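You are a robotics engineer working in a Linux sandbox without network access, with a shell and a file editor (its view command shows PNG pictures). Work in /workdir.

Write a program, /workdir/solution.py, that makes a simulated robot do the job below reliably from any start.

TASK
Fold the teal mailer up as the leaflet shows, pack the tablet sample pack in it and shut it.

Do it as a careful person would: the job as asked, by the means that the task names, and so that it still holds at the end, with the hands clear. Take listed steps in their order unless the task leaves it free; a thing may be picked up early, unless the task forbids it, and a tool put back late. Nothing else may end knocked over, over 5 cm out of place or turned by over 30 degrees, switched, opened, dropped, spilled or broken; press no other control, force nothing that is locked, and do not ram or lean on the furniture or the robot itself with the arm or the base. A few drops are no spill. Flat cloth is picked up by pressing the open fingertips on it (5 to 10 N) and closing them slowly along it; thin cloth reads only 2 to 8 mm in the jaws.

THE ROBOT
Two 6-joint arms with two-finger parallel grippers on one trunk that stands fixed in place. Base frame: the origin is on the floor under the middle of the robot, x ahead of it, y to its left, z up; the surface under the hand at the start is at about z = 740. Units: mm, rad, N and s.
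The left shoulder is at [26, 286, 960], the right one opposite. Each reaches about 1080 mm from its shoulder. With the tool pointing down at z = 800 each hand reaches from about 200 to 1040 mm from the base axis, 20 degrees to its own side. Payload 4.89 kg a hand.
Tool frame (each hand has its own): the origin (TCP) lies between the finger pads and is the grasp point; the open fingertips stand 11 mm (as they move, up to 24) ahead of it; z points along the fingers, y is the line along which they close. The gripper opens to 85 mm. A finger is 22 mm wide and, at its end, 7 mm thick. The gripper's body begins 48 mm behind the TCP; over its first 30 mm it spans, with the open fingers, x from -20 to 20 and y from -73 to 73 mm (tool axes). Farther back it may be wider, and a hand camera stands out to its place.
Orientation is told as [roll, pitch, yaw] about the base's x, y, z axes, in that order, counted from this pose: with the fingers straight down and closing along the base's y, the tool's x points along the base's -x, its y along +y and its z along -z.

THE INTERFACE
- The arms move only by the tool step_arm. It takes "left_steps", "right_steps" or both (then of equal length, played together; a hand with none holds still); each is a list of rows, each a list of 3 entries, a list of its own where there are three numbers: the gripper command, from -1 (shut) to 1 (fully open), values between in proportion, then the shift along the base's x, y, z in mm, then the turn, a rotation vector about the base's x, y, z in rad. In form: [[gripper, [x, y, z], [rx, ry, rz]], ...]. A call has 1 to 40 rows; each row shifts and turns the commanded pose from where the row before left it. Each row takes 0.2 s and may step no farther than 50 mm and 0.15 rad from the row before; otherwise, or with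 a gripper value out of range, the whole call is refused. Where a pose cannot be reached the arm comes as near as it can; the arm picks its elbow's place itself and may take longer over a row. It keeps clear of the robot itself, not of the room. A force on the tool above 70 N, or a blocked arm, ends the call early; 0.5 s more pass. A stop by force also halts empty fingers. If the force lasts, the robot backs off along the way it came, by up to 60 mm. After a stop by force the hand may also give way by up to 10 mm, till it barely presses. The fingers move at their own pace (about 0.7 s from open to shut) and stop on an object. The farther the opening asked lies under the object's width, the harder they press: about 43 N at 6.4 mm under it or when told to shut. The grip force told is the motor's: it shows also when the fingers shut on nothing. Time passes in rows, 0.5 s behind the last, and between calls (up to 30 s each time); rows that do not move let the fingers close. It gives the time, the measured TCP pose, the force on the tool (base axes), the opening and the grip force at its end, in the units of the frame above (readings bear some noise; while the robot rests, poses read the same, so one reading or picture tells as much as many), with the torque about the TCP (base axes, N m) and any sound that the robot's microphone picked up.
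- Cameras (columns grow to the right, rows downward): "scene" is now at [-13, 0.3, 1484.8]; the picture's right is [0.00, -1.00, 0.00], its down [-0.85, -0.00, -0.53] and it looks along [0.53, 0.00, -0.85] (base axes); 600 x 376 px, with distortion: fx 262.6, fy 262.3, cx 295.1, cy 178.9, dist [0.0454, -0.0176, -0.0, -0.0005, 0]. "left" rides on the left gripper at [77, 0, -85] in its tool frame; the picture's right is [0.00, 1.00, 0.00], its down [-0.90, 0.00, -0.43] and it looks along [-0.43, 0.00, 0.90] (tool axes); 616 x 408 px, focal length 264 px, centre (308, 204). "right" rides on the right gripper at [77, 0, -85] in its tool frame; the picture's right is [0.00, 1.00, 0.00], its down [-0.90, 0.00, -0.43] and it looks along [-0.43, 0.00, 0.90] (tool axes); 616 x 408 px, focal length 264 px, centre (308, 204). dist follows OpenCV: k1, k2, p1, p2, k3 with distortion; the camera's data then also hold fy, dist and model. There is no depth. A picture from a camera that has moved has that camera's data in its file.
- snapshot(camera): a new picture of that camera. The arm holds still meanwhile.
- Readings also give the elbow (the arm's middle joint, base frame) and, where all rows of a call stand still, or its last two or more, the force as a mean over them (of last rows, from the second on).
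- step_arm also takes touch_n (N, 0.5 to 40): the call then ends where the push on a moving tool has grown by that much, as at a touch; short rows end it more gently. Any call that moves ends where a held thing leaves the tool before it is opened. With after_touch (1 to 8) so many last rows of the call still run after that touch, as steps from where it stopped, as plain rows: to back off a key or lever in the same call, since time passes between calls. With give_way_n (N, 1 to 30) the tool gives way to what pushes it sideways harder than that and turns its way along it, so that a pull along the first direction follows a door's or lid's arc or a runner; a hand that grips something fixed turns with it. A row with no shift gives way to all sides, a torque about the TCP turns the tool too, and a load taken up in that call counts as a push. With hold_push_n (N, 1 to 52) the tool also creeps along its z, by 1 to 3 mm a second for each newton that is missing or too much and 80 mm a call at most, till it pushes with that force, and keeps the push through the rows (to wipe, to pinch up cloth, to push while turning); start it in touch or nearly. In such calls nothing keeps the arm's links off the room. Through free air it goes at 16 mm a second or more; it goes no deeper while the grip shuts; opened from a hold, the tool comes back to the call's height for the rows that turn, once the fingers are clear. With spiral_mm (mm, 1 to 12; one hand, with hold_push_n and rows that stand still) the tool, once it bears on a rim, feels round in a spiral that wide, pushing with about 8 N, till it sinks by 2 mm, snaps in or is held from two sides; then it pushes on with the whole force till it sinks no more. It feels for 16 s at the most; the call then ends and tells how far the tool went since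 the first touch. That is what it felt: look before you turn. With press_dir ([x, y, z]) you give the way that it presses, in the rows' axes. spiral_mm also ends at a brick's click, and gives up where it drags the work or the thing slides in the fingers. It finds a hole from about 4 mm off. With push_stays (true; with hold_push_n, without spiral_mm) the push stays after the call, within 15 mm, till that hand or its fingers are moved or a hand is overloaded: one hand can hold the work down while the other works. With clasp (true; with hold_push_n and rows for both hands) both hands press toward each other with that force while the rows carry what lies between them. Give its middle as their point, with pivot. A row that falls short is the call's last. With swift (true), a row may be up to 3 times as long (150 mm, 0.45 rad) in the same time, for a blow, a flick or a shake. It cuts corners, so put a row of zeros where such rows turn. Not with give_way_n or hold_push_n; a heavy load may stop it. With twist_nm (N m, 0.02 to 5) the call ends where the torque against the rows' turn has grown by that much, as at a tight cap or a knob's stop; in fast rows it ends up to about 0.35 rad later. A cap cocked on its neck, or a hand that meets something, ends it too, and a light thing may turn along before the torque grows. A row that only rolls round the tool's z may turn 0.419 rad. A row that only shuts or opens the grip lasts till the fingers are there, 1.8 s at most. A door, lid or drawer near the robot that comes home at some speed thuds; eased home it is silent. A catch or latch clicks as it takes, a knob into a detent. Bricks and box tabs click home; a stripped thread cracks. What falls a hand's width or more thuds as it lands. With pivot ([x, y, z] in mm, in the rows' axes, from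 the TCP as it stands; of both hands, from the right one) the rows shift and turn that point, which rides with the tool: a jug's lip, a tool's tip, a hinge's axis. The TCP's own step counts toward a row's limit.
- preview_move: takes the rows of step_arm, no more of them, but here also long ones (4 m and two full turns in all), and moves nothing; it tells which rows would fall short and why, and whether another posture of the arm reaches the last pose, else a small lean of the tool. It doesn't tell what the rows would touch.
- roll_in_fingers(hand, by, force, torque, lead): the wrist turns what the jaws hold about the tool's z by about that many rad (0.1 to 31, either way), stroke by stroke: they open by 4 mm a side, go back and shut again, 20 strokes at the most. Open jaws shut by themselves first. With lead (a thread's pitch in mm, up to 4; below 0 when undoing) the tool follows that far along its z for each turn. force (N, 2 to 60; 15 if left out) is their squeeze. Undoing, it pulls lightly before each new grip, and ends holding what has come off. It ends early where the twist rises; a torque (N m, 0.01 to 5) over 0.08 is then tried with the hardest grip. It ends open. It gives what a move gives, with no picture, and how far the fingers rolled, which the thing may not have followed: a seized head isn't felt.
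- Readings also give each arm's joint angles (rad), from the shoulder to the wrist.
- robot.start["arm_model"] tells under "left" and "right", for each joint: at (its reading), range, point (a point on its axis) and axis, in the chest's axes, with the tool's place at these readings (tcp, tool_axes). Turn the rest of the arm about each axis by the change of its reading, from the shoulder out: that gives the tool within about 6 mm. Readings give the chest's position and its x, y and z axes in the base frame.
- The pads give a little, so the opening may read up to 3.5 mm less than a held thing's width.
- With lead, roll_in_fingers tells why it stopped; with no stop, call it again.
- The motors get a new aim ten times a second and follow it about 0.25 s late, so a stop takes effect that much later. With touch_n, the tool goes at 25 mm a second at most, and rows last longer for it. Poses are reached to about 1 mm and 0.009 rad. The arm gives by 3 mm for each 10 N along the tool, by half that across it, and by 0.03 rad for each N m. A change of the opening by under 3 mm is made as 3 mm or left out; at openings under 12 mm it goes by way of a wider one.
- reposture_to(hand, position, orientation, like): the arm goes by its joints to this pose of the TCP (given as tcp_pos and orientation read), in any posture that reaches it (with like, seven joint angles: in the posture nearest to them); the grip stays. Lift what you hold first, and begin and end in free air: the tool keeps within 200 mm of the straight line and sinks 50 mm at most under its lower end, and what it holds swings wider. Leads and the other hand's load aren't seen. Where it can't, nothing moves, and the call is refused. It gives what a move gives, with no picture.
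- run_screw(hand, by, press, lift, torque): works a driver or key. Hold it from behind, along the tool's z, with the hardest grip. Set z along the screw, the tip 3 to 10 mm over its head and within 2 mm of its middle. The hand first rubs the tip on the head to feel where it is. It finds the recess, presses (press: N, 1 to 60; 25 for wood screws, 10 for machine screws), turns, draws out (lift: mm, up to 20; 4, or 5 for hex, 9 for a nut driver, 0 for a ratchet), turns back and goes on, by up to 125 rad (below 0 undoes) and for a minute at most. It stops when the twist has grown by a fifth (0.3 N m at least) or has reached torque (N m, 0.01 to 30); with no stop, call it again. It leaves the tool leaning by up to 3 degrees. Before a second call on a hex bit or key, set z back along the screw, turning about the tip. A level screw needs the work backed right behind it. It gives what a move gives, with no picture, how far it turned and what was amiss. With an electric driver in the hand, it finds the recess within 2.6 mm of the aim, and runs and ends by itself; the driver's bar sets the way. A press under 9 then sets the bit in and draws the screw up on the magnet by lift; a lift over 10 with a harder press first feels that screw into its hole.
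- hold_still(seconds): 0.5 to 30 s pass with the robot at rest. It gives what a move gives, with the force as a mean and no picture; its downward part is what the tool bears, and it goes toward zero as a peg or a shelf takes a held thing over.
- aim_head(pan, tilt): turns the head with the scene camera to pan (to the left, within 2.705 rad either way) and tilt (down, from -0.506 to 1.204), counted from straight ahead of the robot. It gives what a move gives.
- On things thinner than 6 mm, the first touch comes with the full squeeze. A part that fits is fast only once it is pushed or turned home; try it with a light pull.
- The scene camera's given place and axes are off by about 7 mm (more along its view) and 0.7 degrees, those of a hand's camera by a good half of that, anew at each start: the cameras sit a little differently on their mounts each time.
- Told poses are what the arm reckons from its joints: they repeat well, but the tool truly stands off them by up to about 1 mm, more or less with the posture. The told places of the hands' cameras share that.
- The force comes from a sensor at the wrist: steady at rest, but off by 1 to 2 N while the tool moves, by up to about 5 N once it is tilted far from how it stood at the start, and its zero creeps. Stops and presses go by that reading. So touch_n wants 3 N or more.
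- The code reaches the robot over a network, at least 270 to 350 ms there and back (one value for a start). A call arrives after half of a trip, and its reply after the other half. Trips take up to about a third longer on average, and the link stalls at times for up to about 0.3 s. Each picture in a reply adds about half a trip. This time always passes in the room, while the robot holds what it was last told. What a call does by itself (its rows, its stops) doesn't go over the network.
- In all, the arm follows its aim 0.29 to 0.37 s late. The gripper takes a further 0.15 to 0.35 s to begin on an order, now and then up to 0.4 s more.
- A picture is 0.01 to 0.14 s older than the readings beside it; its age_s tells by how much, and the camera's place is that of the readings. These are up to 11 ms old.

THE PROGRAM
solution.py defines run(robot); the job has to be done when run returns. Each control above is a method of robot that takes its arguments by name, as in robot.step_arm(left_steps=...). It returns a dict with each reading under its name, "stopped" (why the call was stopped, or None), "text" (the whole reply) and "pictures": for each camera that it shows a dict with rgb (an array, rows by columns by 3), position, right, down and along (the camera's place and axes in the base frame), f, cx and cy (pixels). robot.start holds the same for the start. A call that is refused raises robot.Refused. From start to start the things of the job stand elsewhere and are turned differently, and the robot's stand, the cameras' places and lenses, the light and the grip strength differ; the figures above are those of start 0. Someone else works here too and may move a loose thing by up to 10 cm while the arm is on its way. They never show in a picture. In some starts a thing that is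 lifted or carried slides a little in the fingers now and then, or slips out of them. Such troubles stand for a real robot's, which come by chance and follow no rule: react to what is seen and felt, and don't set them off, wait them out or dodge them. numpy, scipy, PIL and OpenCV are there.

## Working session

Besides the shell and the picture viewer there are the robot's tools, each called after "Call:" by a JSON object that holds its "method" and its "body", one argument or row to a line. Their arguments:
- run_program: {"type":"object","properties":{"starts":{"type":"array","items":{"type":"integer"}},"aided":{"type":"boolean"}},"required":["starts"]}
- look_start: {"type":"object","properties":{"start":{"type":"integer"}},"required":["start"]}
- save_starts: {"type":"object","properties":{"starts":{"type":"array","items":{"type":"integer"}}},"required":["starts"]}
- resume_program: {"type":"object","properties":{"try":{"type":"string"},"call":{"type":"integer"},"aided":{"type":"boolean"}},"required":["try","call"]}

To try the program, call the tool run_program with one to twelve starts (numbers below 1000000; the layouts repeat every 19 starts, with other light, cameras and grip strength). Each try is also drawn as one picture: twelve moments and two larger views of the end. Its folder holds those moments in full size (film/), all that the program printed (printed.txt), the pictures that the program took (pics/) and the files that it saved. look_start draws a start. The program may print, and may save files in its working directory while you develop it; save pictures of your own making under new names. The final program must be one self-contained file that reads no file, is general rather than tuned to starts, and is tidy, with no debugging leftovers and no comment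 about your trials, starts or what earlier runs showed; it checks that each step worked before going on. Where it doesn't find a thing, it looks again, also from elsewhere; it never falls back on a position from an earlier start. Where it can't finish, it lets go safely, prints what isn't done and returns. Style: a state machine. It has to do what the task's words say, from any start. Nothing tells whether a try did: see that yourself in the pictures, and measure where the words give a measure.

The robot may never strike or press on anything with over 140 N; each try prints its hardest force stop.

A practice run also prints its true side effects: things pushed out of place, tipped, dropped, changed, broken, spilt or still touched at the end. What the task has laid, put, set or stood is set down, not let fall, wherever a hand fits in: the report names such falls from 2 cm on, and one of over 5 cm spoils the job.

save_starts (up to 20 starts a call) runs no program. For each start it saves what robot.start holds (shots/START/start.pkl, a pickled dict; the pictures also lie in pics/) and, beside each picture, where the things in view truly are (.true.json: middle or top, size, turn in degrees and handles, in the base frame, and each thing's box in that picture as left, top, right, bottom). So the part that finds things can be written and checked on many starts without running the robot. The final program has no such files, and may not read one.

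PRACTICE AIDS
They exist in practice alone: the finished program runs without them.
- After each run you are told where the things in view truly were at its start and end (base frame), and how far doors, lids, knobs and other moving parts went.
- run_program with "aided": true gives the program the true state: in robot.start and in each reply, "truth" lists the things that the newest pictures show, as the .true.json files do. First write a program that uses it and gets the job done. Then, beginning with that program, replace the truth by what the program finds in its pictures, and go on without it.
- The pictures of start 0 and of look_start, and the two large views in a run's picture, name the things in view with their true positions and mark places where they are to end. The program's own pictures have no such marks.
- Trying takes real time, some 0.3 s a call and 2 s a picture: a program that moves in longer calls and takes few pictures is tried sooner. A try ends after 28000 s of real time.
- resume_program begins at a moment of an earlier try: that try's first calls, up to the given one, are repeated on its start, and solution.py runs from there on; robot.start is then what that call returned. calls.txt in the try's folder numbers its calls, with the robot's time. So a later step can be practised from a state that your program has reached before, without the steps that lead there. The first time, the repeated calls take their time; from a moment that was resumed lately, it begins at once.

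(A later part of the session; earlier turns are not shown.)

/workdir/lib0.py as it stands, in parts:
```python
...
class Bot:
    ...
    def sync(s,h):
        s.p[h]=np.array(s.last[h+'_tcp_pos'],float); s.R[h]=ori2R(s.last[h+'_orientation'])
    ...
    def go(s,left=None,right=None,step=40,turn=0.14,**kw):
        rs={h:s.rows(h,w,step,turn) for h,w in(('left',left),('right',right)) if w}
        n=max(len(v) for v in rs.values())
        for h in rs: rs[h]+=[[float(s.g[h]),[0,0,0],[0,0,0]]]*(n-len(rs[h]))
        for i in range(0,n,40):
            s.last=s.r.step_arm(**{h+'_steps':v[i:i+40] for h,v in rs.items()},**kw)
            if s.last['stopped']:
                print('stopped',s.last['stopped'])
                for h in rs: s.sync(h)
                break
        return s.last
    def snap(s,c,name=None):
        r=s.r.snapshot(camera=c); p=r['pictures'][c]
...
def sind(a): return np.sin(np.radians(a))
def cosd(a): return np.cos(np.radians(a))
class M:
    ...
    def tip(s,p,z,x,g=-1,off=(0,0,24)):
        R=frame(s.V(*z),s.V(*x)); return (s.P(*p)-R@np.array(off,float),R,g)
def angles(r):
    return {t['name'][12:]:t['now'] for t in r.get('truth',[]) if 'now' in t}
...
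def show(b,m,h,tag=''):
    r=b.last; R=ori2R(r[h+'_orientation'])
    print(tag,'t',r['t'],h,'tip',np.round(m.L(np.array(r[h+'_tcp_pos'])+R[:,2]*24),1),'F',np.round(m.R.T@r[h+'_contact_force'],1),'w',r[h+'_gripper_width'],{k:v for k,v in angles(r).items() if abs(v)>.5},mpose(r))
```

Call:
{"method": "resume_program", "body": {
  "try": "009_start0",
  "call": 13,
  "aided": true
}}

```text
start 0: the program ran to its end; ended at 60 s after 10 calls; force stops 0; side effects: post is still touched; picture: runs/010_start0/film.png
truly, at the start (base frame, mm): teal mailer middle [462.0, -131.0, 741.0], turned -58.0 degrees; tablet sample pack middle [451.0, 106.0, 754.0], turned -131.0 degrees; teal mailer inside top [465.0, -129.0, 743.0], turned -58.0 degrees; teal mailer left lid wing middle [549.0, 45.0, 741.0], turned to 0.0 degrees (shut 90.0, open 0.0); teal mailer tuck flap middle [669.0, 0.0, 741.0], turned to -0.0 degrees (shut 90.0, open 0.0); teal mailer right inner wall middle [559.0, -285.0, 741.0], turned to 0.0 degrees (shut 90.0, open 0.0); teal mailer right wall top middle [543.0, -260.0, 741.0], turned to 0.0 degrees (shut 90.0, open 0.0); teal mailer lid middle [602.0, -42.0, 741.0], turned to -0.0 degrees (shut 90.0, open 0.0); yellow plug middle [470.0, -544.0, 747.0], turned 0.0 degrees; teal mailer right front ear middle [453.0, -272.0, 741.0], turned to -0.0 degrees (shut 90.0, open 0.0); teal mailer right outer wall middle [526.0, -234.0, 741.0], turned to -0.0 degrees (shut 90.0, open 0.0); teal mailer left back ear middle [470.0, 10.0, 741.0], turned to 0.0 degrees (shut 90.0, open 0.0); teal mailer right back ear middle [593.0, -184.0, 741.0], turned to 0.0 degrees (shut 90.0, open 0.0); green plug middle [390.0, -544.0, 747.0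], turned 0.0 degrees; red plug middle [430.0, -588.0, 747.0], turned 0.0 degrees; teal mailer back wall middle [533.0, -86.0, 741.0], turned to -0.0 degrees (shut 90.0, open 0.0)
truly, at the end (base frame, mm): teal mailer middle [464.0, -131.0, 741.0], turned -58.0 degrees; tablet sample pack middle [451.0, 106.0, 754.0], turned -131.0 degrees; teal mailer inside top [467.0, -129.0, 743.0], turned -58.0 degrees; teal mailer left outer wall middle [400.0, -28.0, 742.0], turned to 0.1 degrees (shut 90.0, open 0.0); teal mailer front wall middle [394.0, -175.0, 750.0], turned to 18.5 degrees (shut 90.0, open 0.0); teal mailer left wall top middle [383.0, -2.0, 742.0], turned to -0.0 degrees (shut 90.0, open 0.0); teal mailer left front ear middle [334.0, -77.0, 750.0], turned to 0.2 degrees (shut 90.0, open 0.0); teal mailer back wall middle [535.0, -86.0, 741.0], turned to 0.0 degrees (shut 90.0, open 0.0); teal mailer right front ear middle [456.0, -271.0, 750.0], turned to 0.0 degrees (shut 90.0, open 0.0); teal mailer left inner wall middle [367.0, 24.0, 742.0], turned to -0.0 degrees (shut 90.0, open 0.0); teal mailer right outer wall middle [528.0, -233.0, 742.0], turned to 0.2 degrees (shut 90.0, open 0.0); teal mailer right wall top middle [545.0, -260.0, 742.0], turned to -0.0 degrees (shut 90.0, open 0.0); teal mailer left lid wing middle [552.0, 45.0, 741.0], turned to 0.0 degrees (shut 90.0, open 0.0); teal mailer lid middle [605.0, -42.0, 742.0], turned to -0.0 degrees (shut 90.0, open 0.0); teal mailer right inner wall middle [561.0, -285.0, 742.0], turned to -0.0 degrees (shut 90.0, open 0.0); teal mailer right back ear middle [595.0, -184.0, 742.0], turned to 0.0 degrees (shut 90.0, open 0.0)
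truly, parts that move: teal mailer left lid wing turns from 90 (shut) to 0 (open) degrees: 0 at the start, 0 to 0 on the way, 0 at the end; teal mailer tuck flap turns from 90 (shut) to 0 (open) degrees: -0 at the start, -0 to -0 on the way, -0 at the end; teal mailer right inner wall turns from 90 (shut) to 0 (open) degrees: 0 at the start, 0 to 0 on the way, -0 at the end; teal mailer right wall top turns from 90 (shut) to 0 (open) degrees: 0 at the start, 0 to 0 on the way, -0 at the end; teal mailer lid turns from 90 (shut) to 0 (open) degrees: -0 at the start, -0 to -0 on the way, -0 at the end; teal mailer right front ear turns from 90 (shut) to 0 (open) degrees: -0 at the start, -0 to -0 on the way, 0 at the end; teal mailer right outer wall turns from 90 (shut) to 0 (open) degrees: -0 at the start, -0 to 0.3 on the way, 0.2 at the end; teal mailer left back ear turns from 90 (shut) to 0 (open) degrees: 0 at the start, 0 to 0 on the way, 0 at the end
 t 36.0 left tip [-45.2   0.3   9.3] F [-4.  -1.4 27. ] w 0.0 {'front wall': 18.5} ([464.0, -131.0, 741.0], -58.0, 0)
push 90 t 39.0 right tip [ 44.1 -91.   59.4] F [-0.7 -0.7  0. ] w 0.0 {'front wall': 18.5} ([464.0, -131.0, 741.0], -58.0, 0)
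release t 40.5 right tip [  44.5 -126.4   38.2] F [-0.  -0.2 -0.5] w 0.0 {'front wall': 18.5} ([464.0, -131.0, 741.0], -58.0, 0)
push 120 t 43.9 right tip [ 43.9 -68.6  54.3] F [ 0.3 -1.5 -0.2] w 0.0 {'front wall': 18.5} ([464.0, -131.0, 741.0], -58.0, 0)
release t 45.6 right tip [  44.1 -117.4   48.9] F [ 0.1 -0.1  0.3] w 0.0 {'front wall': 18.5} ([464.0, -131.0, 741.0], -58.0, 0)
push 140 t 49.2 right tip [ 43.9 -41.3  60.8] F [ 0.6 -0.5 -0.6] w 0.0 {'front wall': 18.5} ([464.0, -131.0, 741.0], -58.0, 0)
release t 51.0 right tip [  43.6 -104.7   56.2] F [ 0.3 -0.3 -0.7] w 0.0 {'front wall': 18.5} ([464.0, -131.0, 741.0], -58.0, 0)
push 165 t 54.8 right tip [ 44.1 -32.   44.6] F [ 0.3 -0.1  0. ] w 0.0 {'front wall': 18.5} ([464.0, -131.0, 741.0], -58.0, 0)
release t 56.5 right tip [ 43.6 -86.6  59.7] F [-0.7 -0.2 -0.4] w 0.0 {'front wall': 18.5} ([464.0, -131.0, 741.0], -58.0, 0)
wait t 60.3 left tip [-44.9   0.5   9.3] F [-3.4 -0.8 27. ] w 0.0 {'front wall': 18.5} ([464.0, -131.0, 741.0], -58.0, 0)
```

```bash
head -c 300 /workdir/runs/010*/printed.txt
```

```text
 t 36.0 left tip [-45.2   0.3   9.3] F [-4.  -1.4 27. ] w 0.0 {'front wall': 18.5} ([464.0, -131.0, 741.0], -58.0, 0)
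push 90 t 39.0 right tip [ 44.1 -91.   59.4] F [-0.7 -0.7  0. ] w 0.0 {'front wall': 18.5} ([464.0, -131.0, 741.0], -58.0, 0)
release t 40.5 right tip [  44.5 -126.4   38.2] F [-0.  
```

```bash
cd /workdir; python3 - <<'E'
s=open('lib0.py').read()
s=s.replace("""                break
        return s.last""","""                break
        for h in rs:
            e=np.linalg.norm(s.p[h]-s.last[h+'_tcp_pos'])
            if e>4+0.5*np.linalg.norm(s.last[h+'_contact_force']): print('SHORT',h,e,s.last['text'].split('head pan')[1]); raise SystemExit
        return s.last""")
open('lib0.py','w').write(s)
E
cat lib0.py > solution.py; cat >> solution.py <<'E'
def run(robot):
    b=Bot(robot); m=M([464,-131],-57.9)
    L=12
    zr=np.array((0,sind(L),-cosd(L))); xr=np.array((0,-cosd(L),-sind(L)))
    def A(a,u=35):
        r=np.interp(a,[25,90],[41,47])
        d=np.array([0,-cosd(a),sind(a)]); n=np.array([0,sind(a),cosd(a)])
        h=np.array([u,-56.5,1.4])-1.4*n
        if a<90-L: return m.tip(h+55*d+(55-r)*zr,zr,xr,-1,(-11,0,23.6))
        return m.tip(h+r*d,zr,xr,-1,(-11,0,23.6))
    b.go(left=[(b.p['left']-[0,0,4],)],right=[m.tip((35,-118,8),zr,xr,-1,(-11,0,23.6))]); show(b,m,'left')
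    a0=25
    for a in (90,120,140,165):
        w=[A(x) for x in list(range(a0,a,10))+[a]]
        b.go(right=w+[(None,)]*2,step=15); show(b,m,'right','push %d'%a)
        if b.last['stopped'] or angles(b.last)['front wall']<60: return
        a0=max(35,a-70)
        b.go(right=[A(x) for x in range(a-20,a0-1,-20)]+[A(a0)],step=30); show(b,m,'right','release')
    b.last=robot.hold_still(seconds=3); show(b,m,'left','wait')
E
```

```text
(no output)
```

Call:
{"method": "resume_program", "body": {
  "try": "009_start0",
  "call": 13,
  "aided": true
}}

```text
start 0: the program ran to its end; ended at 58 s after 10 calls; force stops 0; side effects: post is still touched; post front is still touched; picture: runs/011_start0/film.png
truly, at the start (base frame, mm): teal mailer middle [462.0, -131.0, 741.0], turned -58.0 degrees; tablet sample pack middle [451.0, 106.0, 754.0], turned -131.0 degrees; teal mailer inside top [465.0, -129.0, 743.0], turned -58.0 degrees; teal mailer left lid wing middle [549.0, 45.0, 741.0], turned to 0.0 degrees (shut 90.0, open 0.0); teal mailer tuck flap middle [669.0, 0.0, 741.0], turned to -0.0 degrees (shut 90.0, open 0.0); teal mailer right inner wall middle [559.0, -285.0, 741.0], turned to 0.0 degrees (shut 90.0, open 0.0); teal mailer right wall top middle [543.0, -260.0, 741.0], turned to 0.0 degrees (shut 90.0, open 0.0); teal mailer lid middle [602.0, -42.0, 741.0], turned to -0.0 degrees (shut 90.0, open 0.0); yellow plug middle [470.0, -544.0, 747.0], turned 0.0 degrees; teal mailer right front ear middle [453.0, -272.0, 741.0], turned to -0.0 degrees (shut 90.0, open 0.0); teal mailer right outer wall middle [526.0, -234.0, 741.0], turned to -0.0 degrees (shut 90.0, open 0.0); teal mailer left back ear middle [470.0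, 10.0, 741.0], turned to 0.0 degrees (shut 90.0, open 0.0); teal mailer right back ear middle [593.0, -184.0, 741.0], turned to 0.0 degrees (shut 90.0, open 0.0); green plug middle [390.0, -544.0, 747.0], turned 0.0 degrees; red plug middle [430.0, -588.0, 747.0], turned 0.0 degrees; teal mailer back wall middle [533.0, -86.0, 741.0], turned to -0.0 degrees (shut 90.0, open 0.0)
truly, at the end (base frame, mm): teal mailer middle [477.0, -121.0, 741.0], turned -44.0 degrees; tablet sample pack middle [451.0, 106.0, 754.0], turned -131.0 degrees; teal mailer inside top [480.0, -118.0, 743.0], turned -44.0 degrees; teal mailer front wall middle [431.0, -168.0, 767.0], turned to 70.4 degrees (shut 90.0, open 0.0); teal mailer left outer wall middle [391.0, -36.0, 742.0], turned to 0.7 degrees (shut 90.0, open 0.0); teal mailer left front ear middle [349.0, -87.0, 766.0], turned to -1.3 degrees (shut 90.0, open 0.0); teal mailer left wall top middle [369.0, -14.0, 742.0], turned to -0.1 degrees (shut 90.0, open 0.0); teal mailer back wall middle [536.0, -61.0, 742.0], turned to 0.1 degrees (shut 90.0, open 0.0); teal mailer right front ear middle [513.0, -248.0, 766.0], turned to 0.0 degrees (shut 90.0, open 0.0); teal mailer left inner wall middle [347.0, 7.0, 742.0], turned to -0.0 degrees (shut 90.0, open 0.0); teal mailer right outer wall middle [563.0, -205.0, 742.0], turned to 0.8 degrees (shut 90.0, open 0.0); teal mailer right wall top middle [585.0, -227.0, 742.0], turned to -0.1 degrees (shut 90.0, open 0.0); teal mailer lid middle [594.0, -2.0, 742.0], turned to -0.1 degrees (shut 90.0, open 0.0); teal mailer right back ear middle [617.0, -142.0, 742.0], turned to 0.3 degrees (shut 90.0, open 0.0); teal mailer right inner wall middle [607.0, -248.0, 743.0], turned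 to -0.0 degrees (shut 90.0, open 0.0); teal mailer right lid wing middle [667.0, -72.0, 742.0], turned to 0.0 degrees (shut 90.0, open 0.0)
truly, parts that move: teal mailer left lid wing turns from 90 (shut) to 0 (open) degrees: 0 at the start, 0 to 0 on the way, 0 at the end; teal mailer tuck flap turns from 90 (shut) to 0 (open) degrees: -0 at the start, -0 to -0 on the way, -0 at the end; teal mailer right inner wall turns from 90 (shut) to 0 (open) degrees: 0 at the start, 0 to 0 on the way, -0 at the end; teal mailer right wall top turns from 90 (shut) to 0 (open) degrees: 0 at the start, -0.1 to 0 on the way, -0.1 at the end; teal mailer lid turns from 90 (shut) to 0 (open) degrees: -0 at the start, -0.1 to -0 on the way, -0.1 at the end; teal mailer right front ear turns from 90 (shut) to 0 (open) degrees: -0 at the start, -0 to -0 on the way, 0 at the end; teal mailer right outer wall turns from 90 (shut) to 0 (open) degrees: -0 at the start, -0 to 0.8 on the way, 0.8 at the end; teal mailer left back ear turns from 90 (shut) to 0 (open) degrees: 0 at the start, 0 to 0 on the way, 0 at the end
 t 33.7 left tip [-45.3   0.4   9.3] F [-4.6 -1.5 27.2] w 0.0 {'front wall': 18.5} ([464.0, -131.0, 741.0], -58.0, 0)
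push 90 t 36.6 right tip [ 35.7 -70.1  44.6] F [ 0.4 -4.5 -1.5] w 0.0 {'front wall': 86.8} ([465.0, -130.0, 741.0], -57.0, 0)
release t 38.2 right tip [  35.7 -110.2   17. ] F [ 0.2 -0.2  1.6] w 0.0 {'front wall': 43.3} ([465.0, -130.0, 741.0], -57.0, 0)
push 120 t 41.6 right tip [ 36.  -47.   42.8] F [  2.8 -10.8   7.6] w 0.0 {'front wall': 107.5, 'left outer wall': 0.7} ([469.0, -128.0, 741.0], -54.0, 0)
release t 43.4 right tip [  35.5 -101.2   29.3] F [ 0.  -0.5  0.1] w 0.0 {'front wall': 55.2, 'left outer wall': 0.7} ([469.0, -128.0, 741.0], -54.0, 0)
push 140 t 46.7 right tip [ 36.1 -34.4  36. ] F [  1.4 -14.1  16.5] w 0.0 {'front wall': 115.1, 'left outer wall': 0.9, 'left front ear': -2.9} ([474.0, -124.0, 741.0], -49.0, 0)
release t 48.5 right tip [ 35.8 -84.8  40.5] F [ 0.4 -0.4  0.1] w 0.0 {'front wall': 61.1, 'left outer wall': 0.9, 'left front ear': -1.2} ([474.0, -124.0, 741.0], -49.0, 0)
push 165 t 52.0 right tip [ 35.9 -25.6  26.7] F [  1.9 -23.7  41.2] w 0.0 {'front wall': 122.8, 'left outer wall': 0.7, 'left front ear': -1.3, 'right outer wall': 0.8} ([477.0, -120.0, 741.0], -45.0, 0)
release t 53.8 right tip [ 35.4 -64.2  45.3] F [0.3 0.1 0.6] w 0.0 {'front wall': 70.4, 'left outer wall': 0.7, 'left front ear': -1.3, 'right outer wall': 0.8} ([477.0, -121.0, 741.0], -44.0, 0)
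wait t 57.6 left tip [-45.8   3.2   9.3] F [-6.2  6.9 27. ] w 0.0 {'front wall': 70.4, 'left outer wall': 0.7, 'left front ear': -1.3, 'right outer wall': 0.8} ([477.0, -121.0, 741.0], -44.0, 0)
```

```bash
head -c 300 /workdir/runs/011*/printed.txt
```

```text
 t 33.7 left tip [-45.3   0.4   9.3] F [-4.6 -1.5 27.2] w 0.0 {'front wall': 18.5} ([464.0, -131.0, 741.0], -58.0, 0)
push 90 t 36.6 right tip [ 35.7 -70.1  44.6] F [ 0.4 -4.5 -1.5] w 0.0 {'front wall': 86.8} ([465.0, -130.0, 741.0], -57.0, 0)
release t 38.2 right tip [  35.7 -110.2   17. ] F [ 0.2 
```

```bash
cd /workdir; ls runs/011_start0/film; python3 -c "
import cv2,glob,numpy as np
f=sorted(glob.glob('runs/011_start0/film/*'))
I=[cv2.imread(x) for x in f[-4:]];print(I[0].shape)
cv2.imwrite('tmp/a.png',np.hstack([cv2.resize(i[100:250,240:440],None,fx=3,fy=3,interpolation=cv2.INTER_CUBIC) for i in I[::3]]))"
```

```text
00_21s.png
01_26s.png
02_26s.png
03_32s.png
04_38s.png
05_38s.png
06_43s.png
07_43s.png
08_48s.png
09_54s.png
10_54s.png
11_58s.png
(400, 640, 3)
```

View /workdir/runs/011_start0/film.png

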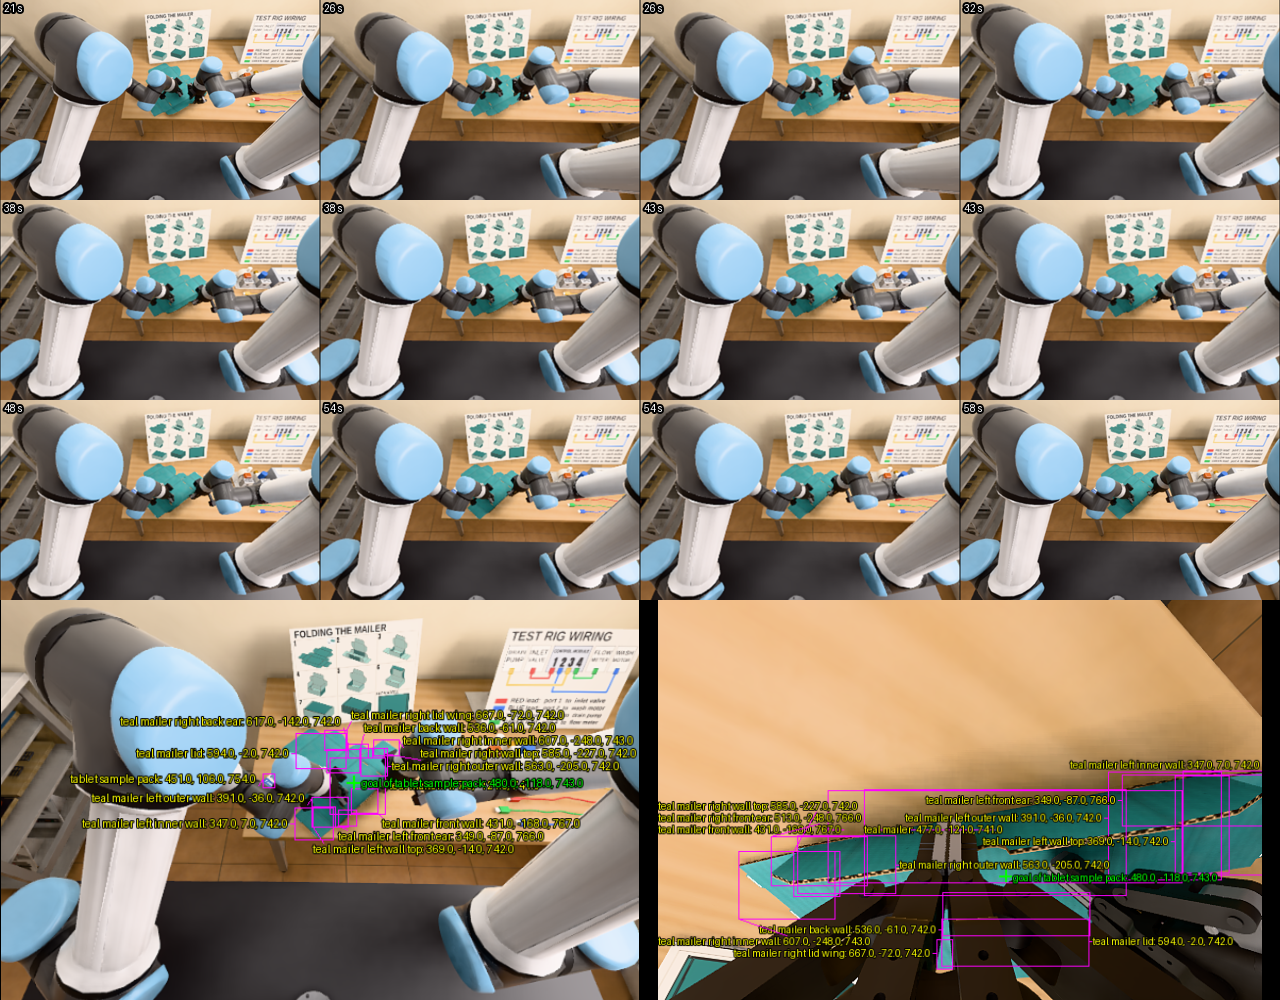

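```bash
cd /workdir; cat lib0.py > solution.py; cat >> solution.py <<'E'
def run(robot):
    b=Bot(robot); m=M([464,-131],-57.9)
    L=12
    zr=np.array((0,sind(L),-cosd(L))); xr=np.array((0,-cosd(L),-sind(L)))
    zl=(0.3,-0.5,-0.8); xl=(-0.5,0.85,0)
    def A(a,u=25):
        r=np.interp(a,[25,90],[41,47])
        d=np.array([0,-cosd(a),sind(a)]); n=np.array([0,sind(a),cosd(a)])
        h=np.array([u,-56.5,1.4])-1.4*n
        if a<90-L: return m.tip(h+55*d+(55-r)*zr,zr,xr,-1,(-11,0,23.6))
        return m.tip(h+r*d,zr,xr,-1,(-11,0,23.6))
    b.go(left=[(b.p['left']+[0,0,35],)]); b.sync('left')
    b.go(left=[m.tip((22,30,30),zl,xl),m.tip((22,30,12),zl,xl),(None,),m.tip((22,30,-2),zl,xl)],right=[m.tip((25,-118,8),zr,xr,-1,(-11,0,23.6))]); show(b,m,'left')
    a0=25
    for a in (105,120,135,150,170):
        w=[A(x) for x in list(range(a0,a,10))+[a]]
        b.go(right=w+[(None,)]*2,step=15); show(b,m,'right','push %d'%a);show(b,m,'left')
        if b.last['stopped'] or angles(b.last)['front wall']<60: return
        if a==120: b.last=robot.hold_still(seconds=4); show(b,m,'right','wait')
        a0=max(35,a//2-5)
        b.go(right=[A(x) for x in range(a-20,a0-1,-20)]+[A(a0)],step=30); show(b,m,'right','release')
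E
```

```text
(no output)
```

Call:
{"method": "resume_program", "body": {
  "try": "009_start0",
  "call": 13,
  "aided": true
}}

```text
start 0: the program ran to its end; ended at 34 s after 1 calls; force stops 0; side effects: none; picture: runs/012_start0/film.png
truly, at the start (base frame, mm): teal mailer middle [462.0, -131.0, 741.0], turned -58.0 degrees; tablet sample pack middle [451.0, 106.0, 754.0], turned -131.0 degrees; teal mailer inside top [465.0, -129.0, 743.0], turned -58.0 degrees; teal mailer left lid wing middle [549.0, 45.0, 741.0], turned to 0.0 degrees (shut 90.0, open 0.0); teal mailer tuck flap middle [669.0, 0.0, 741.0], turned to -0.0 degrees (shut 90.0, open 0.0); teal mailer right inner wall middle [559.0, -285.0, 741.0], turned to 0.0 degrees (shut 90.0, open 0.0); teal mailer right wall top middle [543.0, -260.0, 741.0], turned to 0.0 degrees (shut 90.0, open 0.0); teal mailer lid middle [602.0, -42.0, 741.0], turned to -0.0 degrees (shut 90.0, open 0.0); yellow plug middle [470.0, -544.0, 747.0], turned 0.0 degrees; teal mailer right front ear middle [453.0, -272.0, 741.0], turned to -0.0 degrees (shut 90.0, open 0.0); teal mailer right outer wall middle [526.0, -234.0, 741.0], turned to -0.0 degrees (shut 90.0, open 0.0); teal mailer left back ear middle [470.0, 10.0, 741.0], turned to 0.0 degrees (shut 90.0, open 0.0); teal mailer right back ear middle [593.0, -184.0, 741.0], turned to 0.0 degrees (shut 90.0, open 0.0); green plug middle [390.0, -544.0, 747.0], turned 0.0 degrees; red plug middle [430.0, -588.0, 747.0], turned 0.0 degrees; teal mailer back wall middle [533.0, -86.0, 741.0], turned to -0.0 degrees (shut 90.0, open 0.0)
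truly, at the end (base frame, mm): teal mailer middle [463.0, -130.0, 742.0], turned -58.0 degrees; tablet sample pack middle [451.0, 106.0, 754.0], turned -131.0 degrees; teal mailer inside top [467.0, -128.0, 743.0], turned -58.0 degrees; teal mailer front wall middle [394.0, -174.0, 750.0], turned to 18.5 degrees (shut 90.0, open 0.0); teal mailer left outer wall middle [399.0, -28.0, 742.0], turned to 0.1 degrees (shut 90.0, open 0.0); teal mailer right front ear middle [455.0, -271.0, 750.0], turned to 0.0 degrees (shut 90.0, open 0.0); teal mailer left wall top middle [383.0, -2.0, 742.0], turned to -0.0 degrees (shut 90.0, open 0.0); teal mailer left front ear middle [334.0, -76.0, 750.0], turned to 0.2 degrees (shut 90.0, open 0.0); teal mailer back wall middle [535.0, -86.0, 742.0], turned to 0.0 degrees (shut 90.0, open 0.0); teal mailer left inner wall middle [367.0, 24.0, 742.0], turned to -0.0 degrees (shut 90.0, open 0.0); teal mailer right outer wall middle [528.0, -233.0, 742.0], turned to 0.2 degrees (shut 90.0, open 0.0); teal mailer right wall top middle [544.0, -259.0, 742.0], turned to -0.0 degrees (shut 90.0, open 0.0); teal mailer lid middle [605.0, -42.0, 742.0], turned to -0.0 degrees (shut 90.0, open 0.0); teal mailer right inner wall middle [560.0, -285.0, 742.0], turned to -0.0 degrees (shut 90.0, open 0.0); teal mailer right back ear middle [594.0, -184.0, 742.0], turned to 0.0 degrees (shut 90.0, open 0.0); teal mailer right lid wing middle [660.0, -128.0, 742.0], turned to -0.0 degrees (shut 90.0, open 0.0)
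truly, parts that move: teal mailer left lid wing turns from 90 (shut) to 0 (open) degrees: 0 at the start, 0 to 0 on the way, 0 at the end; teal mailer tuck flap turns from 90 (shut) to 0 (open) degrees: -0 at the start, -0 to -0 on the way, -0 at the end; teal mailer right inner wall turns from 90 (shut) to 0 (open) degrees: 0 at the start, 0 to 0 on the way, -0 at the end; teal mailer right wall top turns from 90 (shut) to 0 (open) degrees: 0 at the start, 0 to 0 on the way, -0 at the end; teal mailer lid turns from 90 (shut) to 0 (open) degrees: -0 at the start, -0 to -0 on the way, -0 at the end; teal mailer right front ear turns from 90 (shut) to 0 (open) degrees: -0 at the start, -0 to -0 on the way, 0 at the end; teal mailer right outer wall turns from 90 (shut) to 0 (open) degrees: -0 at the start, -0 to 0.3 on the way, 0.2 at the end; teal mailer left back ear turns from 90 (shut) to 0 (open) degrees: 0 at the start, 0 to 0 on the way, 0 at the end
SHORT left 8.317451532771276 , tilt: [0.005, 1.014]
```

```bash
head -c 1000 /workdir/runs/012*/printed.txt
```

```text
SHORT left 8.317451532771276 , tilt: [0.005, 1.014]
```

```bash
cd /workdir; sed -i 's/if e>4+0.5\*/if s.n and e>4+0.5*/; s/^        return s.last$/        s.n+=1\n        return s.last/' solution.py lib0.py; grep -n "s.n" solution.py
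```

```text
1:import numpy as np, cv2, pickle
11:        s.r=robot; s.last=robot.start; s.p={};s.R={};s.g={};s.n=0
13:            s.sync(h); s.g[h]=np.clip(s.last[h+'_gripper_width']/42.5-1,-1,1)
14:    def sync(s,h):
19:            p1=np.asarray(w[0],float) if w[0] is not None else p
20:            R1=w[1] if len(w)>1 and w[1] is not None else R
21:            g=w[2] if len(w)>2 and w[2] is not None else g
36:                for h in rs: s.sync(h)
40:            if s.n and e>4+0.5*np.linalg.norm(s.last[h+'_contact_force']): print('SHORT',h,e,s.last['text'].split('head pan')[1]); raise SystemExit
41:        s.n+=1
48:def sind(a): return np.sin(np.radians(a))
49:def cosd(a): return np.cos(np.radians(a))
68:    zr=np.array((0,sind(L),-cosd(L))); xr=np.array((0,-cosd(L),-sind(L)))
72:        d=np.array([0,-cosd(a),sind(a)]); n=np.array([0,sind(a),cosd(a)])
76:    b.go(left=[(b.p['left']+[0,0,35],)]); b.sync('left')
```

Call:
{"method": "resume_program", "body": {
  "try": "009_start0",
  "call": 13,
  "aided": true
}}

```text
start 0: the program ran to its end; ended at 67 s after 13 calls; force stops 0; side effects: post is still touched; picture: runs/013_start0/film.png
truly, at the start (base frame, mm): teal mailer middle [462.0, -131.0, 741.0], turned -58.0 degrees; tablet sample pack middle [451.0, 106.0, 754.0], turned -131.0 degrees; teal mailer inside top [465.0, -129.0, 743.0], turned -58.0 degrees; teal mailer left lid wing middle [549.0, 45.0, 741.0], turned to 0.0 degrees (shut 90.0, open 0.0); teal mailer tuck flap middle [669.0, 0.0, 741.0], turned to -0.0 degrees (shut 90.0, open 0.0); teal mailer right inner wall middle [559.0, -285.0, 741.0], turned to 0.0 degrees (shut 90.0, open 0.0); teal mailer right wall top middle [543.0, -260.0, 741.0], turned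 to 0.0 degrees (shut 90.0, open 0.0); teal mailer lid middle [602.0, -42.0, 741.0], turned to -0.0 degrees (shut 90.0, open 0.0); yellow plug middle [470.0, -544.0, 747.0], turned 0.0 degrees; teal mailer right front ear middle [453.0, -272.0, 741.0], turned to -0.0 degrees (shut 90.0, open 0.0); teal mailer right outer wall middle [526.0, -234.0, 741.0], turned to -0.0 degrees (shut 90.0, open 0.0); teal mailer left back ear middle [470.0, 10.0, 741.0], turned to 0.0 degrees (shut 90.0, open 0.0); teal mailer right back ear middle [593.0, -184.0, 741.0], turned to 0.0 degrees (shut 90.0, open 0.0); green plug middle [390.0, -544.0, 747.0], turned 0.0 degrees; red plug middle [430.0, -588.0, 747.0], turned 0.0 degrees; teal mailer back wall middle [533.0, -86.0, 741.0], turned to -0.0 degrees (shut 90.0, open 0.0)
truly, at the end (base frame, mm): teal mailer middle [466.0, -130.0, 741.0], turned -58.0 degrees; tablet sample pack middle [451.0, 106.0, 754.0], turned -131.0 degrees; teal mailer inside top [469.0, -128.0, 743.0], turned -58.0 degrees; teal mailer back wall middle [537.0, -86.0, 742.0], turned to 0.1 degrees (shut 90.0, open 0.0); teal mailer front wall middle [416.0, -161.0, 769.0], turned to 86.4 degrees (shut 90.0, open 0.0); teal mailer right front ear middle [462.0, -262.0, 767.0], turned to -36.9 degrees (shut 90.0, open 0.0); teal mailer right back ear middle [597.0, -184.0, 742.0], turned to 0.0 degrees (shut 90.0, open 0.0); teal mailer right outer wall middle [530.0, -233.0, 742.0], turned to 0.2 degrees (shut 90.0, open 0.0); teal mailer lid middle [607.0, -42.0, 742.0], turned to -0.0 degrees (shut 90.0, open 0.0); teal mailer left back ear middle [475.0, 11.0, 742.0], turned to 0.0 degrees (shut 90.0, open 0.0); teal mailer left front ear middle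 [345.0, -76.0, 767.0], turned to -36.9 degrees (shut 90.0, open 0.0); teal mailer left outer wall middle [401.0, -28.0, 742.0], turned to 0.0 degrees (shut 90.0, open 0.0); teal mailer right wall top middle [546.0, -259.0, 742.0], turned to -0.0 degrees (shut 90.0, open 0.0); teal mailer right lid wing middle [662.0, -128.0, 742.0], turned to -0.0 degrees (shut 90.0, open 0.0); teal mailer left lid wing middle [553.0, 45.0, 742.0], turned to 0.0 degrees (shut 90.0, open 0.0); teal mailer left wall top middle [385.0, -2.0, 742.0], turned to -0.0 degrees (shut 90.0, open 0.0)
truly, parts that move: teal mailer left lid wing turns from 90 (shut) to 0 (open) degrees: 0 at the start, 0 to 0 on the way, 0 at the end; teal mailer tuck flap turns from 90 (shut) to 0 (open) degrees: -0 at the start, -0 to -0 on the way, -0 at the end; teal mailer right inner wall turns from 90 (shut) to 0 (open) degrees: 0 at the start, 0 to 0 on the way, -0 at the end; teal mailer right wall top turns from 90 (shut) to 0 (open) degrees: 0 at the start, 0 to 0 on the way, -0 at the end; teal mailer lid turns from 90 (shut) to 0 (open) degrees: -0 at the start, -0.1 to -0 on the way, -0 at the end; teal mailer right front ear turns from 90 (shut) to 0 (open) degrees: -0 at the start, -77 to -0 on the way, -36.9 at the end; teal mailer right outer wall turns from 90 (shut) to 0 (open) degrees: -0 at the start, -0 to 0.4 on the way, 0.2 at the end; teal mailer left back ear turns from 90 (shut) to 0 (open) degrees: 0 at the start, 0 to 0 on the way, 0 at the end
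 t 36.5 left tip [22.4 30.   9.6] F [-6.4 -4.5 26.5] w 0.0 {'front wall': 18.5} ([464.0, -131.0, 741.0], -58.0, 0)
push 105 t 39.7 right tip [ 24.8 -57.7  44.2] F [ 1.4 -4.5 -0.7] w 0.0 {'front wall': 102.4} ([465.0, -130.0, 741.0], -58.0, 0)
 t 39.7 left tip [22.6 31.6  9.7] F [-5.5 -1.3 25.4] w 0.0 {'front wall': 102.4} ([465.0, -130.0, 741.0], -58.0, 0)
release t 41.3 right tip [  25.2 -102.8   26.5] F [ 0.2 -0.4  0.6] w 0.0 {'front wall': 51.9} ([465.0, -130.0, 741.0], -58.0, 0)
push 120 t 44.5 right tip [ 25.4 -45.4  40.4] F [ 0.5 -4.   1.5] w 0.0 {'front wall': 118.1} ([465.0, -130.0, 741.0], -58.0, 0)
 t 44.5 left tip [22.7 31.7  9.7] F [-5.1 -1.2 25.3] w 0.0 {'front wall': 118.1} ([465.0, -130.0, 741.0], -58.0, 0)
wait t 49.3 right tip [ 25.6 -45.2  40.3] F [ 0.6 -3.7  1.7] w 0.0 {'front wall': 118.2} ([465.0, -130.0, 741.0], -58.0, 0)
release t 51.0 right tip [ 25.6 -97.5  32. ] F [-0.  -0.6  0.7] w 0.0 {'front wall': 67.8} ([465.0, -130.0, 741.0], -58.0, 0)
push 135 t 54.2 right tip [ 25.3 -35.4  33.6] F [ 0.4 -3.1  2.5] w 0.0 {'front wall': 133.1} ([465.0, -130.0, 741.0], -58.0, 0)
 t 54.2 left tip [22.9 31.8  9.7] F [-4.4 -0.6 24.8] w 0.0 {'front wall': 133.1} ([465.0, -130.0, 741.0], -58.0, 0)
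release t 56.0 right tip [ 25.5 -92.8  36.8] F [ 0.7 -0.4  1.4] w 0.0 {'front wall': 72.7} ([465.0, -130.0, 741.0], -58.0, 0)
push 150 t 59.3 right tip [ 25.6 -29.2  26.4] F [-0.7 -7.3 10.8] w 0.0 {'front wall': 144.3, 'right front ear': -20.5, 'left front ear': -20.5} ([465.0, -130.0, 741.0], -58.0, 0)
 t 59.3 left tip [23.  31.9  9.7] F [-3.8 -0.4 24.5] w 0.0 {'front wall': 144.3, 'right front ear': -20.5, 'left front ear': -20.5} ([465.0, -130.0, 741.0], -58.0, 0)
release t 61.3 right tip [ 25.1 -85.9  40.6] F [ 0.5 -0.2  0.3] w 0.0 {'front wall': 78.7, 'right front ear': -6.4, 'left front ear': -6.4} ([465.0, -130.0, 741.0], -58.0, 0)
push 170 t 64.8 right tip [ 25.5 -22.7  14.9] F [ -1.2 -10.4  18.2] w 0.0 {'front wall': 160.8, 'right front ear': -77.0, 'left front ear': -77.0} ([465.0, -130.0, 741.0], -58.0, 0)
 t 64.8 left tip [23.1 32.   9.7] F [-3.3  0.4 23.8] w 0.0 {'front wall': 160.8, 'right front ear': -77.0, 'left front ear': -77.0} ([465.0, -130.0, 741.0], -58.0, 0)
release t 66.8 right tip [ 25.8 -76.9  44.3] F [0.1 0.2 0. ] w 0.0 {'front wall': 86.5, 'right front ear': -36.9, 'left front ear': -36.9} ([466.0, -130.0, 741.0], -58.0, 0)
```

```bash
head -c 1000 /workdir/runs/013*/printed.txt
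```

```text
 t 36.5 left tip [22.4 30.   9.6] F [-6.4 -4.5 26.5] w 0.0 {'front wall': 18.5} ([464.0, -131.0, 741.0], -58.0, 0)
push 105 t 39.7 right tip [ 24.8 -57.7  44.2] F [ 1.4 -4.5 -0.7] w 0.0 {'front wall': 102.4} ([465.0, -130.0, 741.0], -58.0, 0)
 t 39.7 left tip [22.6 31.6  9.7] F [-5.5 -1.3 25.4] w 0.0 {'front wall': 102.4} ([465.0, -130.0, 741.0], -58.0, 0)
release t 41.3 right tip [  25.2 -102.8   26.5] F [ 0.2 -0.4  0.6] w 0.0 {'front wall': 51.9} ([465.0, -130.0, 741.0], -58.0, 0)
push 120 t 44.5 right tip [ 25.4 -45.4  40.4] F [ 0.5 -4.   1.5] w 0.0 {'front wall': 118.1} ([465.0, -130.0, 741.0], -58.0, 0)
 t 44.5 left tip [22.7 31.7  9.7] F [-5.1 -1.2 25.3] w 0.0 {'front wall': 118.1} ([465.0, -130.0, 741.0], -58.0, 0)
wait t 49.3 right tip [ 25.6 -45.2  40.3] F [ 0.6 -3.7  1.7] w 0.0 {'front wall': 118.2} ([465.0, -130.0, 741.0], -58.0, 0)
release t 51.0 right tip [ 25.6 -97.5  32. ] F [-0.  -0.6  0.7] w 0.0 {'front wall': 67.8} ([465.0, -130.0, 741.0], -58.0, 0)
push 135 t 54.2 ri
```

```bash
cd /workdir; tail -14 runs/013_start0/calls.txt; cat lib0.py > solution.py; cat >> solution.py <<'E'
def run(robot):
    import time
    b=Bot(robot); m=M([464,-131],-57.9)
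    L=12
    zr=np.array((0,sind(L),-cosd(L))); xr=np.array((0,-cosd(L),-sind(L)))
    def A(a,u=25):
        r=np.interp(a,[25,90],[41,47])
        d=np.array([0,-cosd(a),sind(a)]); n=np.array([0,sind(a),cosd(a)])
        h=np.array([u,-56.5,1.4])-1.4*n
        if a<90-L: return m.tip(h+55*d+(55-r)*zr,zr,xr,-1,(-11,0,23.6))
        return m.tip(h+r*d,zr,xr,-1,(-11,0,23.6))
    b.go(left=[(b.p['left']+[0,0,35],)]); b.sync('left')
    zl=(0.3,-0.5,-0.8); xl=(-0.5,0.85,0)
    b.go(left=[m.tip((22,30,30),zl,xl),m.tip((22,30,12),zl,xl),(None,),m.tip((22,30,-2),zl,xl)],right=[m.tip((25,-118,8),zr,xr,-1,(-11,0,23.6))]); show(b,m,'left')
    a0=25;a=135
    for hold in (0,4,10,25):
        w=[A(x) for x in list(range(a0,a,15))+[a]]
        b.go(right=w,step=25); show(b,m,'right','push %d'%a)
        if b.last['stopped'] or angles(b.last)['front wall']<60: return
        t0=time.time()
        if hold==25: time.sleep(hold)
        elif hold: b.last=robot.hold_still(seconds=hold); show(b,m,'right','wait')
        open('t%d'%hold,'w').write('x')
        a0=60
        b.go(right=[A(110),A(85),A(a0)],step=30); show(b,m,'right','release')
        open('u%d'%hold,'w').write('x')
E
```

```text
13 32.2 s step_arm
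14 33.4 s step_arm
15 36.5 s step_arm
16 39.7 s step_arm
17 41.3 s step_arm
18 44.5 s step_arm
19 49.3 s hold_still
20 51.0 s step_arm
21 54.2 s step_arm
22 56.0 s step_arm
23 59.3 s step_arm
24 61.3 s step_arm
25 64.8 s step_arm
26 66.8 s step_arm
```

Call:
{"method": "resume_program", "body": {
  "try": "009_start0",
  "call": 13,
  "aided": true
}}

```text
start 0: the program ran to its end; ended at 93 s after 12 calls; force stops 0; side effects: post is still touched; picture: runs/014_start0/film.png
truly, at the start (base frame, mm): teal mailer middle [462.0, -131.0, 741.0], turned -58.0 degrees; tablet sample pack middle [451.0, 106.0, 754.0], turned -131.0 degrees; teal mailer inside top [465.0, -129.0, 743.0], turned -58.0 degrees; teal mailer left lid wing middle [549.0, 45.0, 741.0], turned to 0.0 degrees (shut 90.0, open 0.0); teal mailer tuck flap middle [669.0, 0.0, 741.0], turned to -0.0 degrees (shut 90.0, open 0.0); teal mailer right inner wall middle [559.0, -285.0, 741.0], turned to 0.0 degrees (shut 90.0, open 0.0); teal mailer right wall top middle [543.0, -260.0, 741.0], turned to 0.0 degrees (shut 90.0, open 0.0); teal mailer lid middle [602.0, -42.0, 741.0], turned to -0.0 degrees (shut 90.0, open 0.0); yellow plug middle [470.0, -544.0, 747.0], turned 0.0 degrees; teal mailer right front ear middle [453.0, -272.0, 741.0], turned to -0.0 degrees (shut 90.0, open 0.0); teal mailer right outer wall middle [526.0, -234.0, 741.0], turned to -0.0 degrees (shut 90.0, open 0.0); teal mailer left back ear middle [470.0, 10.0, 741.0], turned to 0.0 degrees (shut 90.0, open 0.0); teal mailer right back ear middle [593.0, -184.0, 741.0], turned to 0.0 degrees (shut 90.0, open 0.0); green plug middle [390.0, -544.0, 747.0], turned 0.0 degrees; red plug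 middle [430.0, -588.0, 747.0], turned 0.0 degrees; teal mailer back wall middle [533.0, -86.0, 741.0], turned to -0.0 degrees (shut 90.0, open 0.0)
truly, at the end (base frame, mm): teal mailer middle [466.0, -130.0, 741.0], turned -58.0 degrees; tablet sample pack middle [451.0, 106.0, 754.0], turned -131.0 degrees; teal mailer inside top [469.0, -128.0, 743.0], turned -58.0 degrees; teal mailer back wall middle [537.0, -86.0, 742.0], turned to 0.2 degrees (shut 90.0, open 0.0); teal mailer front wall middle [414.0, -163.0, 768.0], turned to 79.1 degrees (shut 90.0, open 0.0); teal mailer right front ear middle [475.0, -260.0, 767.0], turned to -0.2 degrees (shut 90.0, open 0.0); teal mailer right back ear middle [597.0, -184.0, 742.0], turned to 0.0 degrees (shut 90.0, open 0.0); teal mailer right outer wall middle [530.0, -233.0, 742.0], turned to 0.2 degrees (shut 90.0, open 0.0); teal mailer lid middle [607.0, -42.0, 742.0], turned to -0.1 degrees (shut 90.0, open 0.0); teal mailer left back ear middle [475.0, 11.0, 742.0], turned to 0.0 degrees (shut 90.0, open 0.0); teal mailer left outer wall middle [402.0, -28.0, 742.0], turned to 0.0 degrees (shut 90.0, open 0.0); teal mailer right wall top middle [547.0, -259.0, 742.0], turned to -0.0 degrees (shut 90.0, open 0.0); teal mailer left front ear middle [353.0, -66.0, 767.0], turned to 0.1 degrees (shut 90.0, open 0.0); teal mailer right lid wing middle [662.0, -128.0, 742.0], turned to -0.0 degrees (shut 90.0, open 0.0); teal mailer left wall top middle [385.0, -2.0, 742.0], turned to -0.0 degrees (shut 90.0, open 0.0); teal mailer left lid wing middle [554.0, 45.0, 742.0], turned to -0.0 degrees (shut 90.0, open 0.0)
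truly, parts that move: teal mailer left lid wing turns from 90 (shut) to 0 (open) degrees: 0 at the start, 0 to 0 on the way, -0 at the end; teal mailer tuck flap turns from 90 (shut) to 0 (open) degrees: -0 at the start, -0 to -0 on the way, -0 at the end; teal mailer right inner wall turns from 90 (shut) to 0 (open) degrees: 0 at the start, 0 to 0 on the way, -0 at the end; teal mailer right wall top turns from 90 (shut) to 0 (open) degrees: 0 at the start, 0 to 0 on the way, -0 at the end; teal mailer lid turns from 90 (shut) to 0 (open) degrees: -0 at the start, -0.1 to -0 on the way, -0.1 at the end; teal mailer right front ear turns from 90 (shut) to 0 (open) degrees: -0 at the start, -0.3 to -0 on the way, -0.2 at the end; teal mailer right outer wall turns from 90 (shut) to 0 (open) degrees: -0 at the start, -0 to 0.3 on the way, 0.2 at the end; teal mailer left back ear turns from 90 (shut) to 0 (open) degrees: 0 at the start, 0 to 0 on the way, 0 at the end
 t 36.5 left tip [21.5 29.3  9.6] F [-7.4 -4.8 27.4] w 0.0 {'front wall': 18.5} ([464.0, -131.0, 741.0], -58.0, 0)
push 135 t 39.3 right tip [ 25.1 -35.9  34. ] F [ 2.  -4.1  1.6] w 0.0 {'front wall': 132.3} ([465.0, -130.0, 741.0], -58.0, 0)
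release t 40.9 right tip [ 24.7 -93.3  35.6] F [ 0.4 -0.4  0.5] w 0.0 {'front wall': 67.4} ([465.0, -130.0, 741.0], -58.0, 0)
push 135 t 43.1 right tip [ 24.8 -35.9  33.5] F [ 1.1 -4.1  1.5] w 0.0 {'front wall': 132.7} ([465.0, -130.0, 741.0], -58.0, 0)
wait t 47.9 right tip [ 24.9 -35.7  33.3] F [ 0.4 -2.2  2.3] w 0.0 {'front wall': 133.0} ([465.0, -130.0, 741.0], -58.0, 0)
release t 49.5 right tip [ 24.7 -93.5  35.5] F [ 0.3 -0.1  0.5] w 0.0 {'front wall': 77.4} ([465.0, -130.0, 741.0], -58.0, 0)
push 135 t 51.6 right tip [ 24.8 -35.3  33.3] F [ 0.9 -3.1  2.1] w 0.0 {'front wall': 133.2} ([465.0, -130.0, 741.0], -58.0, 0)
wait t 62.4 right tip [ 25.  -35.3  33.3] F [ 1.2 -2.4  1.7] w 0.0 {'front wall': 133.1} ([466.0, -130.0, 741.0], -58.0, 0)
release t 64.0 right tip [ 25.  -93.2  35.3] F [-0.1 -0.4  0.5] w 0.0 {'front wall': 79.1} ([466.0, -130.0, 741.0], -58.0, 0)
push 135 t 66.1 right tip [ 25.2 -35.7  33.4] F [ 0.2 -2.9  1.6] w 0.0 {'front wall': 132.5} ([466.0, -130.0, 741.0], -58.0, 0)
release t 92.8 right tip [ 25.2 -93.5  35.4] F [ 0.  -0.4  0.5] w 0.0 {'front wall': 79.1} ([466.0, -130.0, 741.0], -58.0, 0)
```

```bash
ls -lrt --time-style=full-iso /workdir/runs/014*/ | cut -c38-
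```

```text
-01-01 00:00:00.000000000 +0000 film.png
-01-01 00:00:00.000000000 +0000 calls.txt
-12-27 11:10:33.275648932 +0000 solution.py
-12-27 11:11:13.070469179 +0000 t0
-12-27 11:11:18.201590502 +0000 u0
-12-27 11:11:37.246776362 +0000 t4
-12-27 11:11:42.260907647 +0000 u4
-12-27 11:12:11.715247850 +0000 t10
-12-27 11:12:16.374553492 +0000 u10
-12-27 11:12:47.269842957 +0000 t25
-12-27 11:13:56.973641229 +0000 printed.txt
-12-27 11:13:56.979347133 +0000 u25
-12-27 11:14:36.885581579 +0000 film
```

```bash
cd /workdir; cat > tmp/top.py <<'E'
import cv2,numpy as np,pickle,json
def proj(p,X):
    d=X-np.array(p['position']); z=d@p['along']; x=d@p['right']/z; y=d@p['down']/z
    if 'dist' in p:
        k1,k2,p1,p2,k3=p['dist']; r=x*x+y*y; f=1+k1*r+k2*r*r+k3*r**3
        x,y=x*f+2*p1*x*y+p2*(r+2*x*x),y*f+p1*(r+2*y*y)+2*p2*x*y
    return p['f']*x+p['cx'],p.get('fy',p['f'])*y+p['cy']
S=.36
y,x=np.meshgrid(np.arange(500,-750,-1/S),np.arange(1150,150,-1/S))
X=np.stack([x,y,x*0+740],-1)
ims=[]
for s in range(19):
    p=pickle.load(open(f'shots/{s}/start.pkl','rb'))['pictures']['scene']
    a,b=proj(p,X)
    im=cv2.remap(p['rgb'][:,:,::-1].copy(),a.astype('f4'),b.astype('f4'),cv2.INTER_LINEAR)
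    for xx in range(200,1150,200): cv2.line(im,(0,int((1150-xx)*S)),(999,int((1150-xx)*S)),(0,0,0),1); cv2.putText(im,str(xx),(0,int((1150-xx)*S)),0,.4,(0,0,255),1)
    for yy in range(-600,500,200): cv2.line(im,(int((500-yy)*S),0),(int((500-yy)*S),999),(0,0,0) if yy else (0,0,255),1)
    cv2.putText(im,str(s),(10,30),0,1,(0,0,255),2); ims.append(im)
    for c in('scene','left','right'):
        for t in json.load(open(f'shots/{s}/pics/000_{c}.true.json'))['things']:
            if 'leaflet' in t['name'] and c=='scene': print(s,t['centre'],t['yaw'])
ims.append(im*0)
cv2.imwrite('tmp/a.png',np.vstack([np.hstack(ims[i:i+4]) for i in range(0,20,4)]))
E
python3 tmp/top.py; python3 -c "import mujoco;print(mujoco.__version__)"; MUJOCO_GL=osmesa python3 -c "
import mujoco
m=mujoco.MjModel.from_xml_string('<mujoco/>');r=mujoco.Renderer(m);print('ok')" 2>&1 | tail -1
```

```text
2 [807.0, -116.0, 873.0] -88.0
3 [906.0, 225.0, 873.0] -38.0
4 [759.0, -104.0, 873.0] -84.0
11 [881.0, 71.0, 873.0] -91.0
13 [820.0, -265.0, 873.0] -87.0
15 [850.0, -294.0, 873.0] -94.0
17 [773.0, -140.0, 873.0] -87.0
18 [859.0, -273.0, 873.0] -91.0
3.10.0
AttributeError: 'NoneType' object has no attribute 'glGetError'
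```

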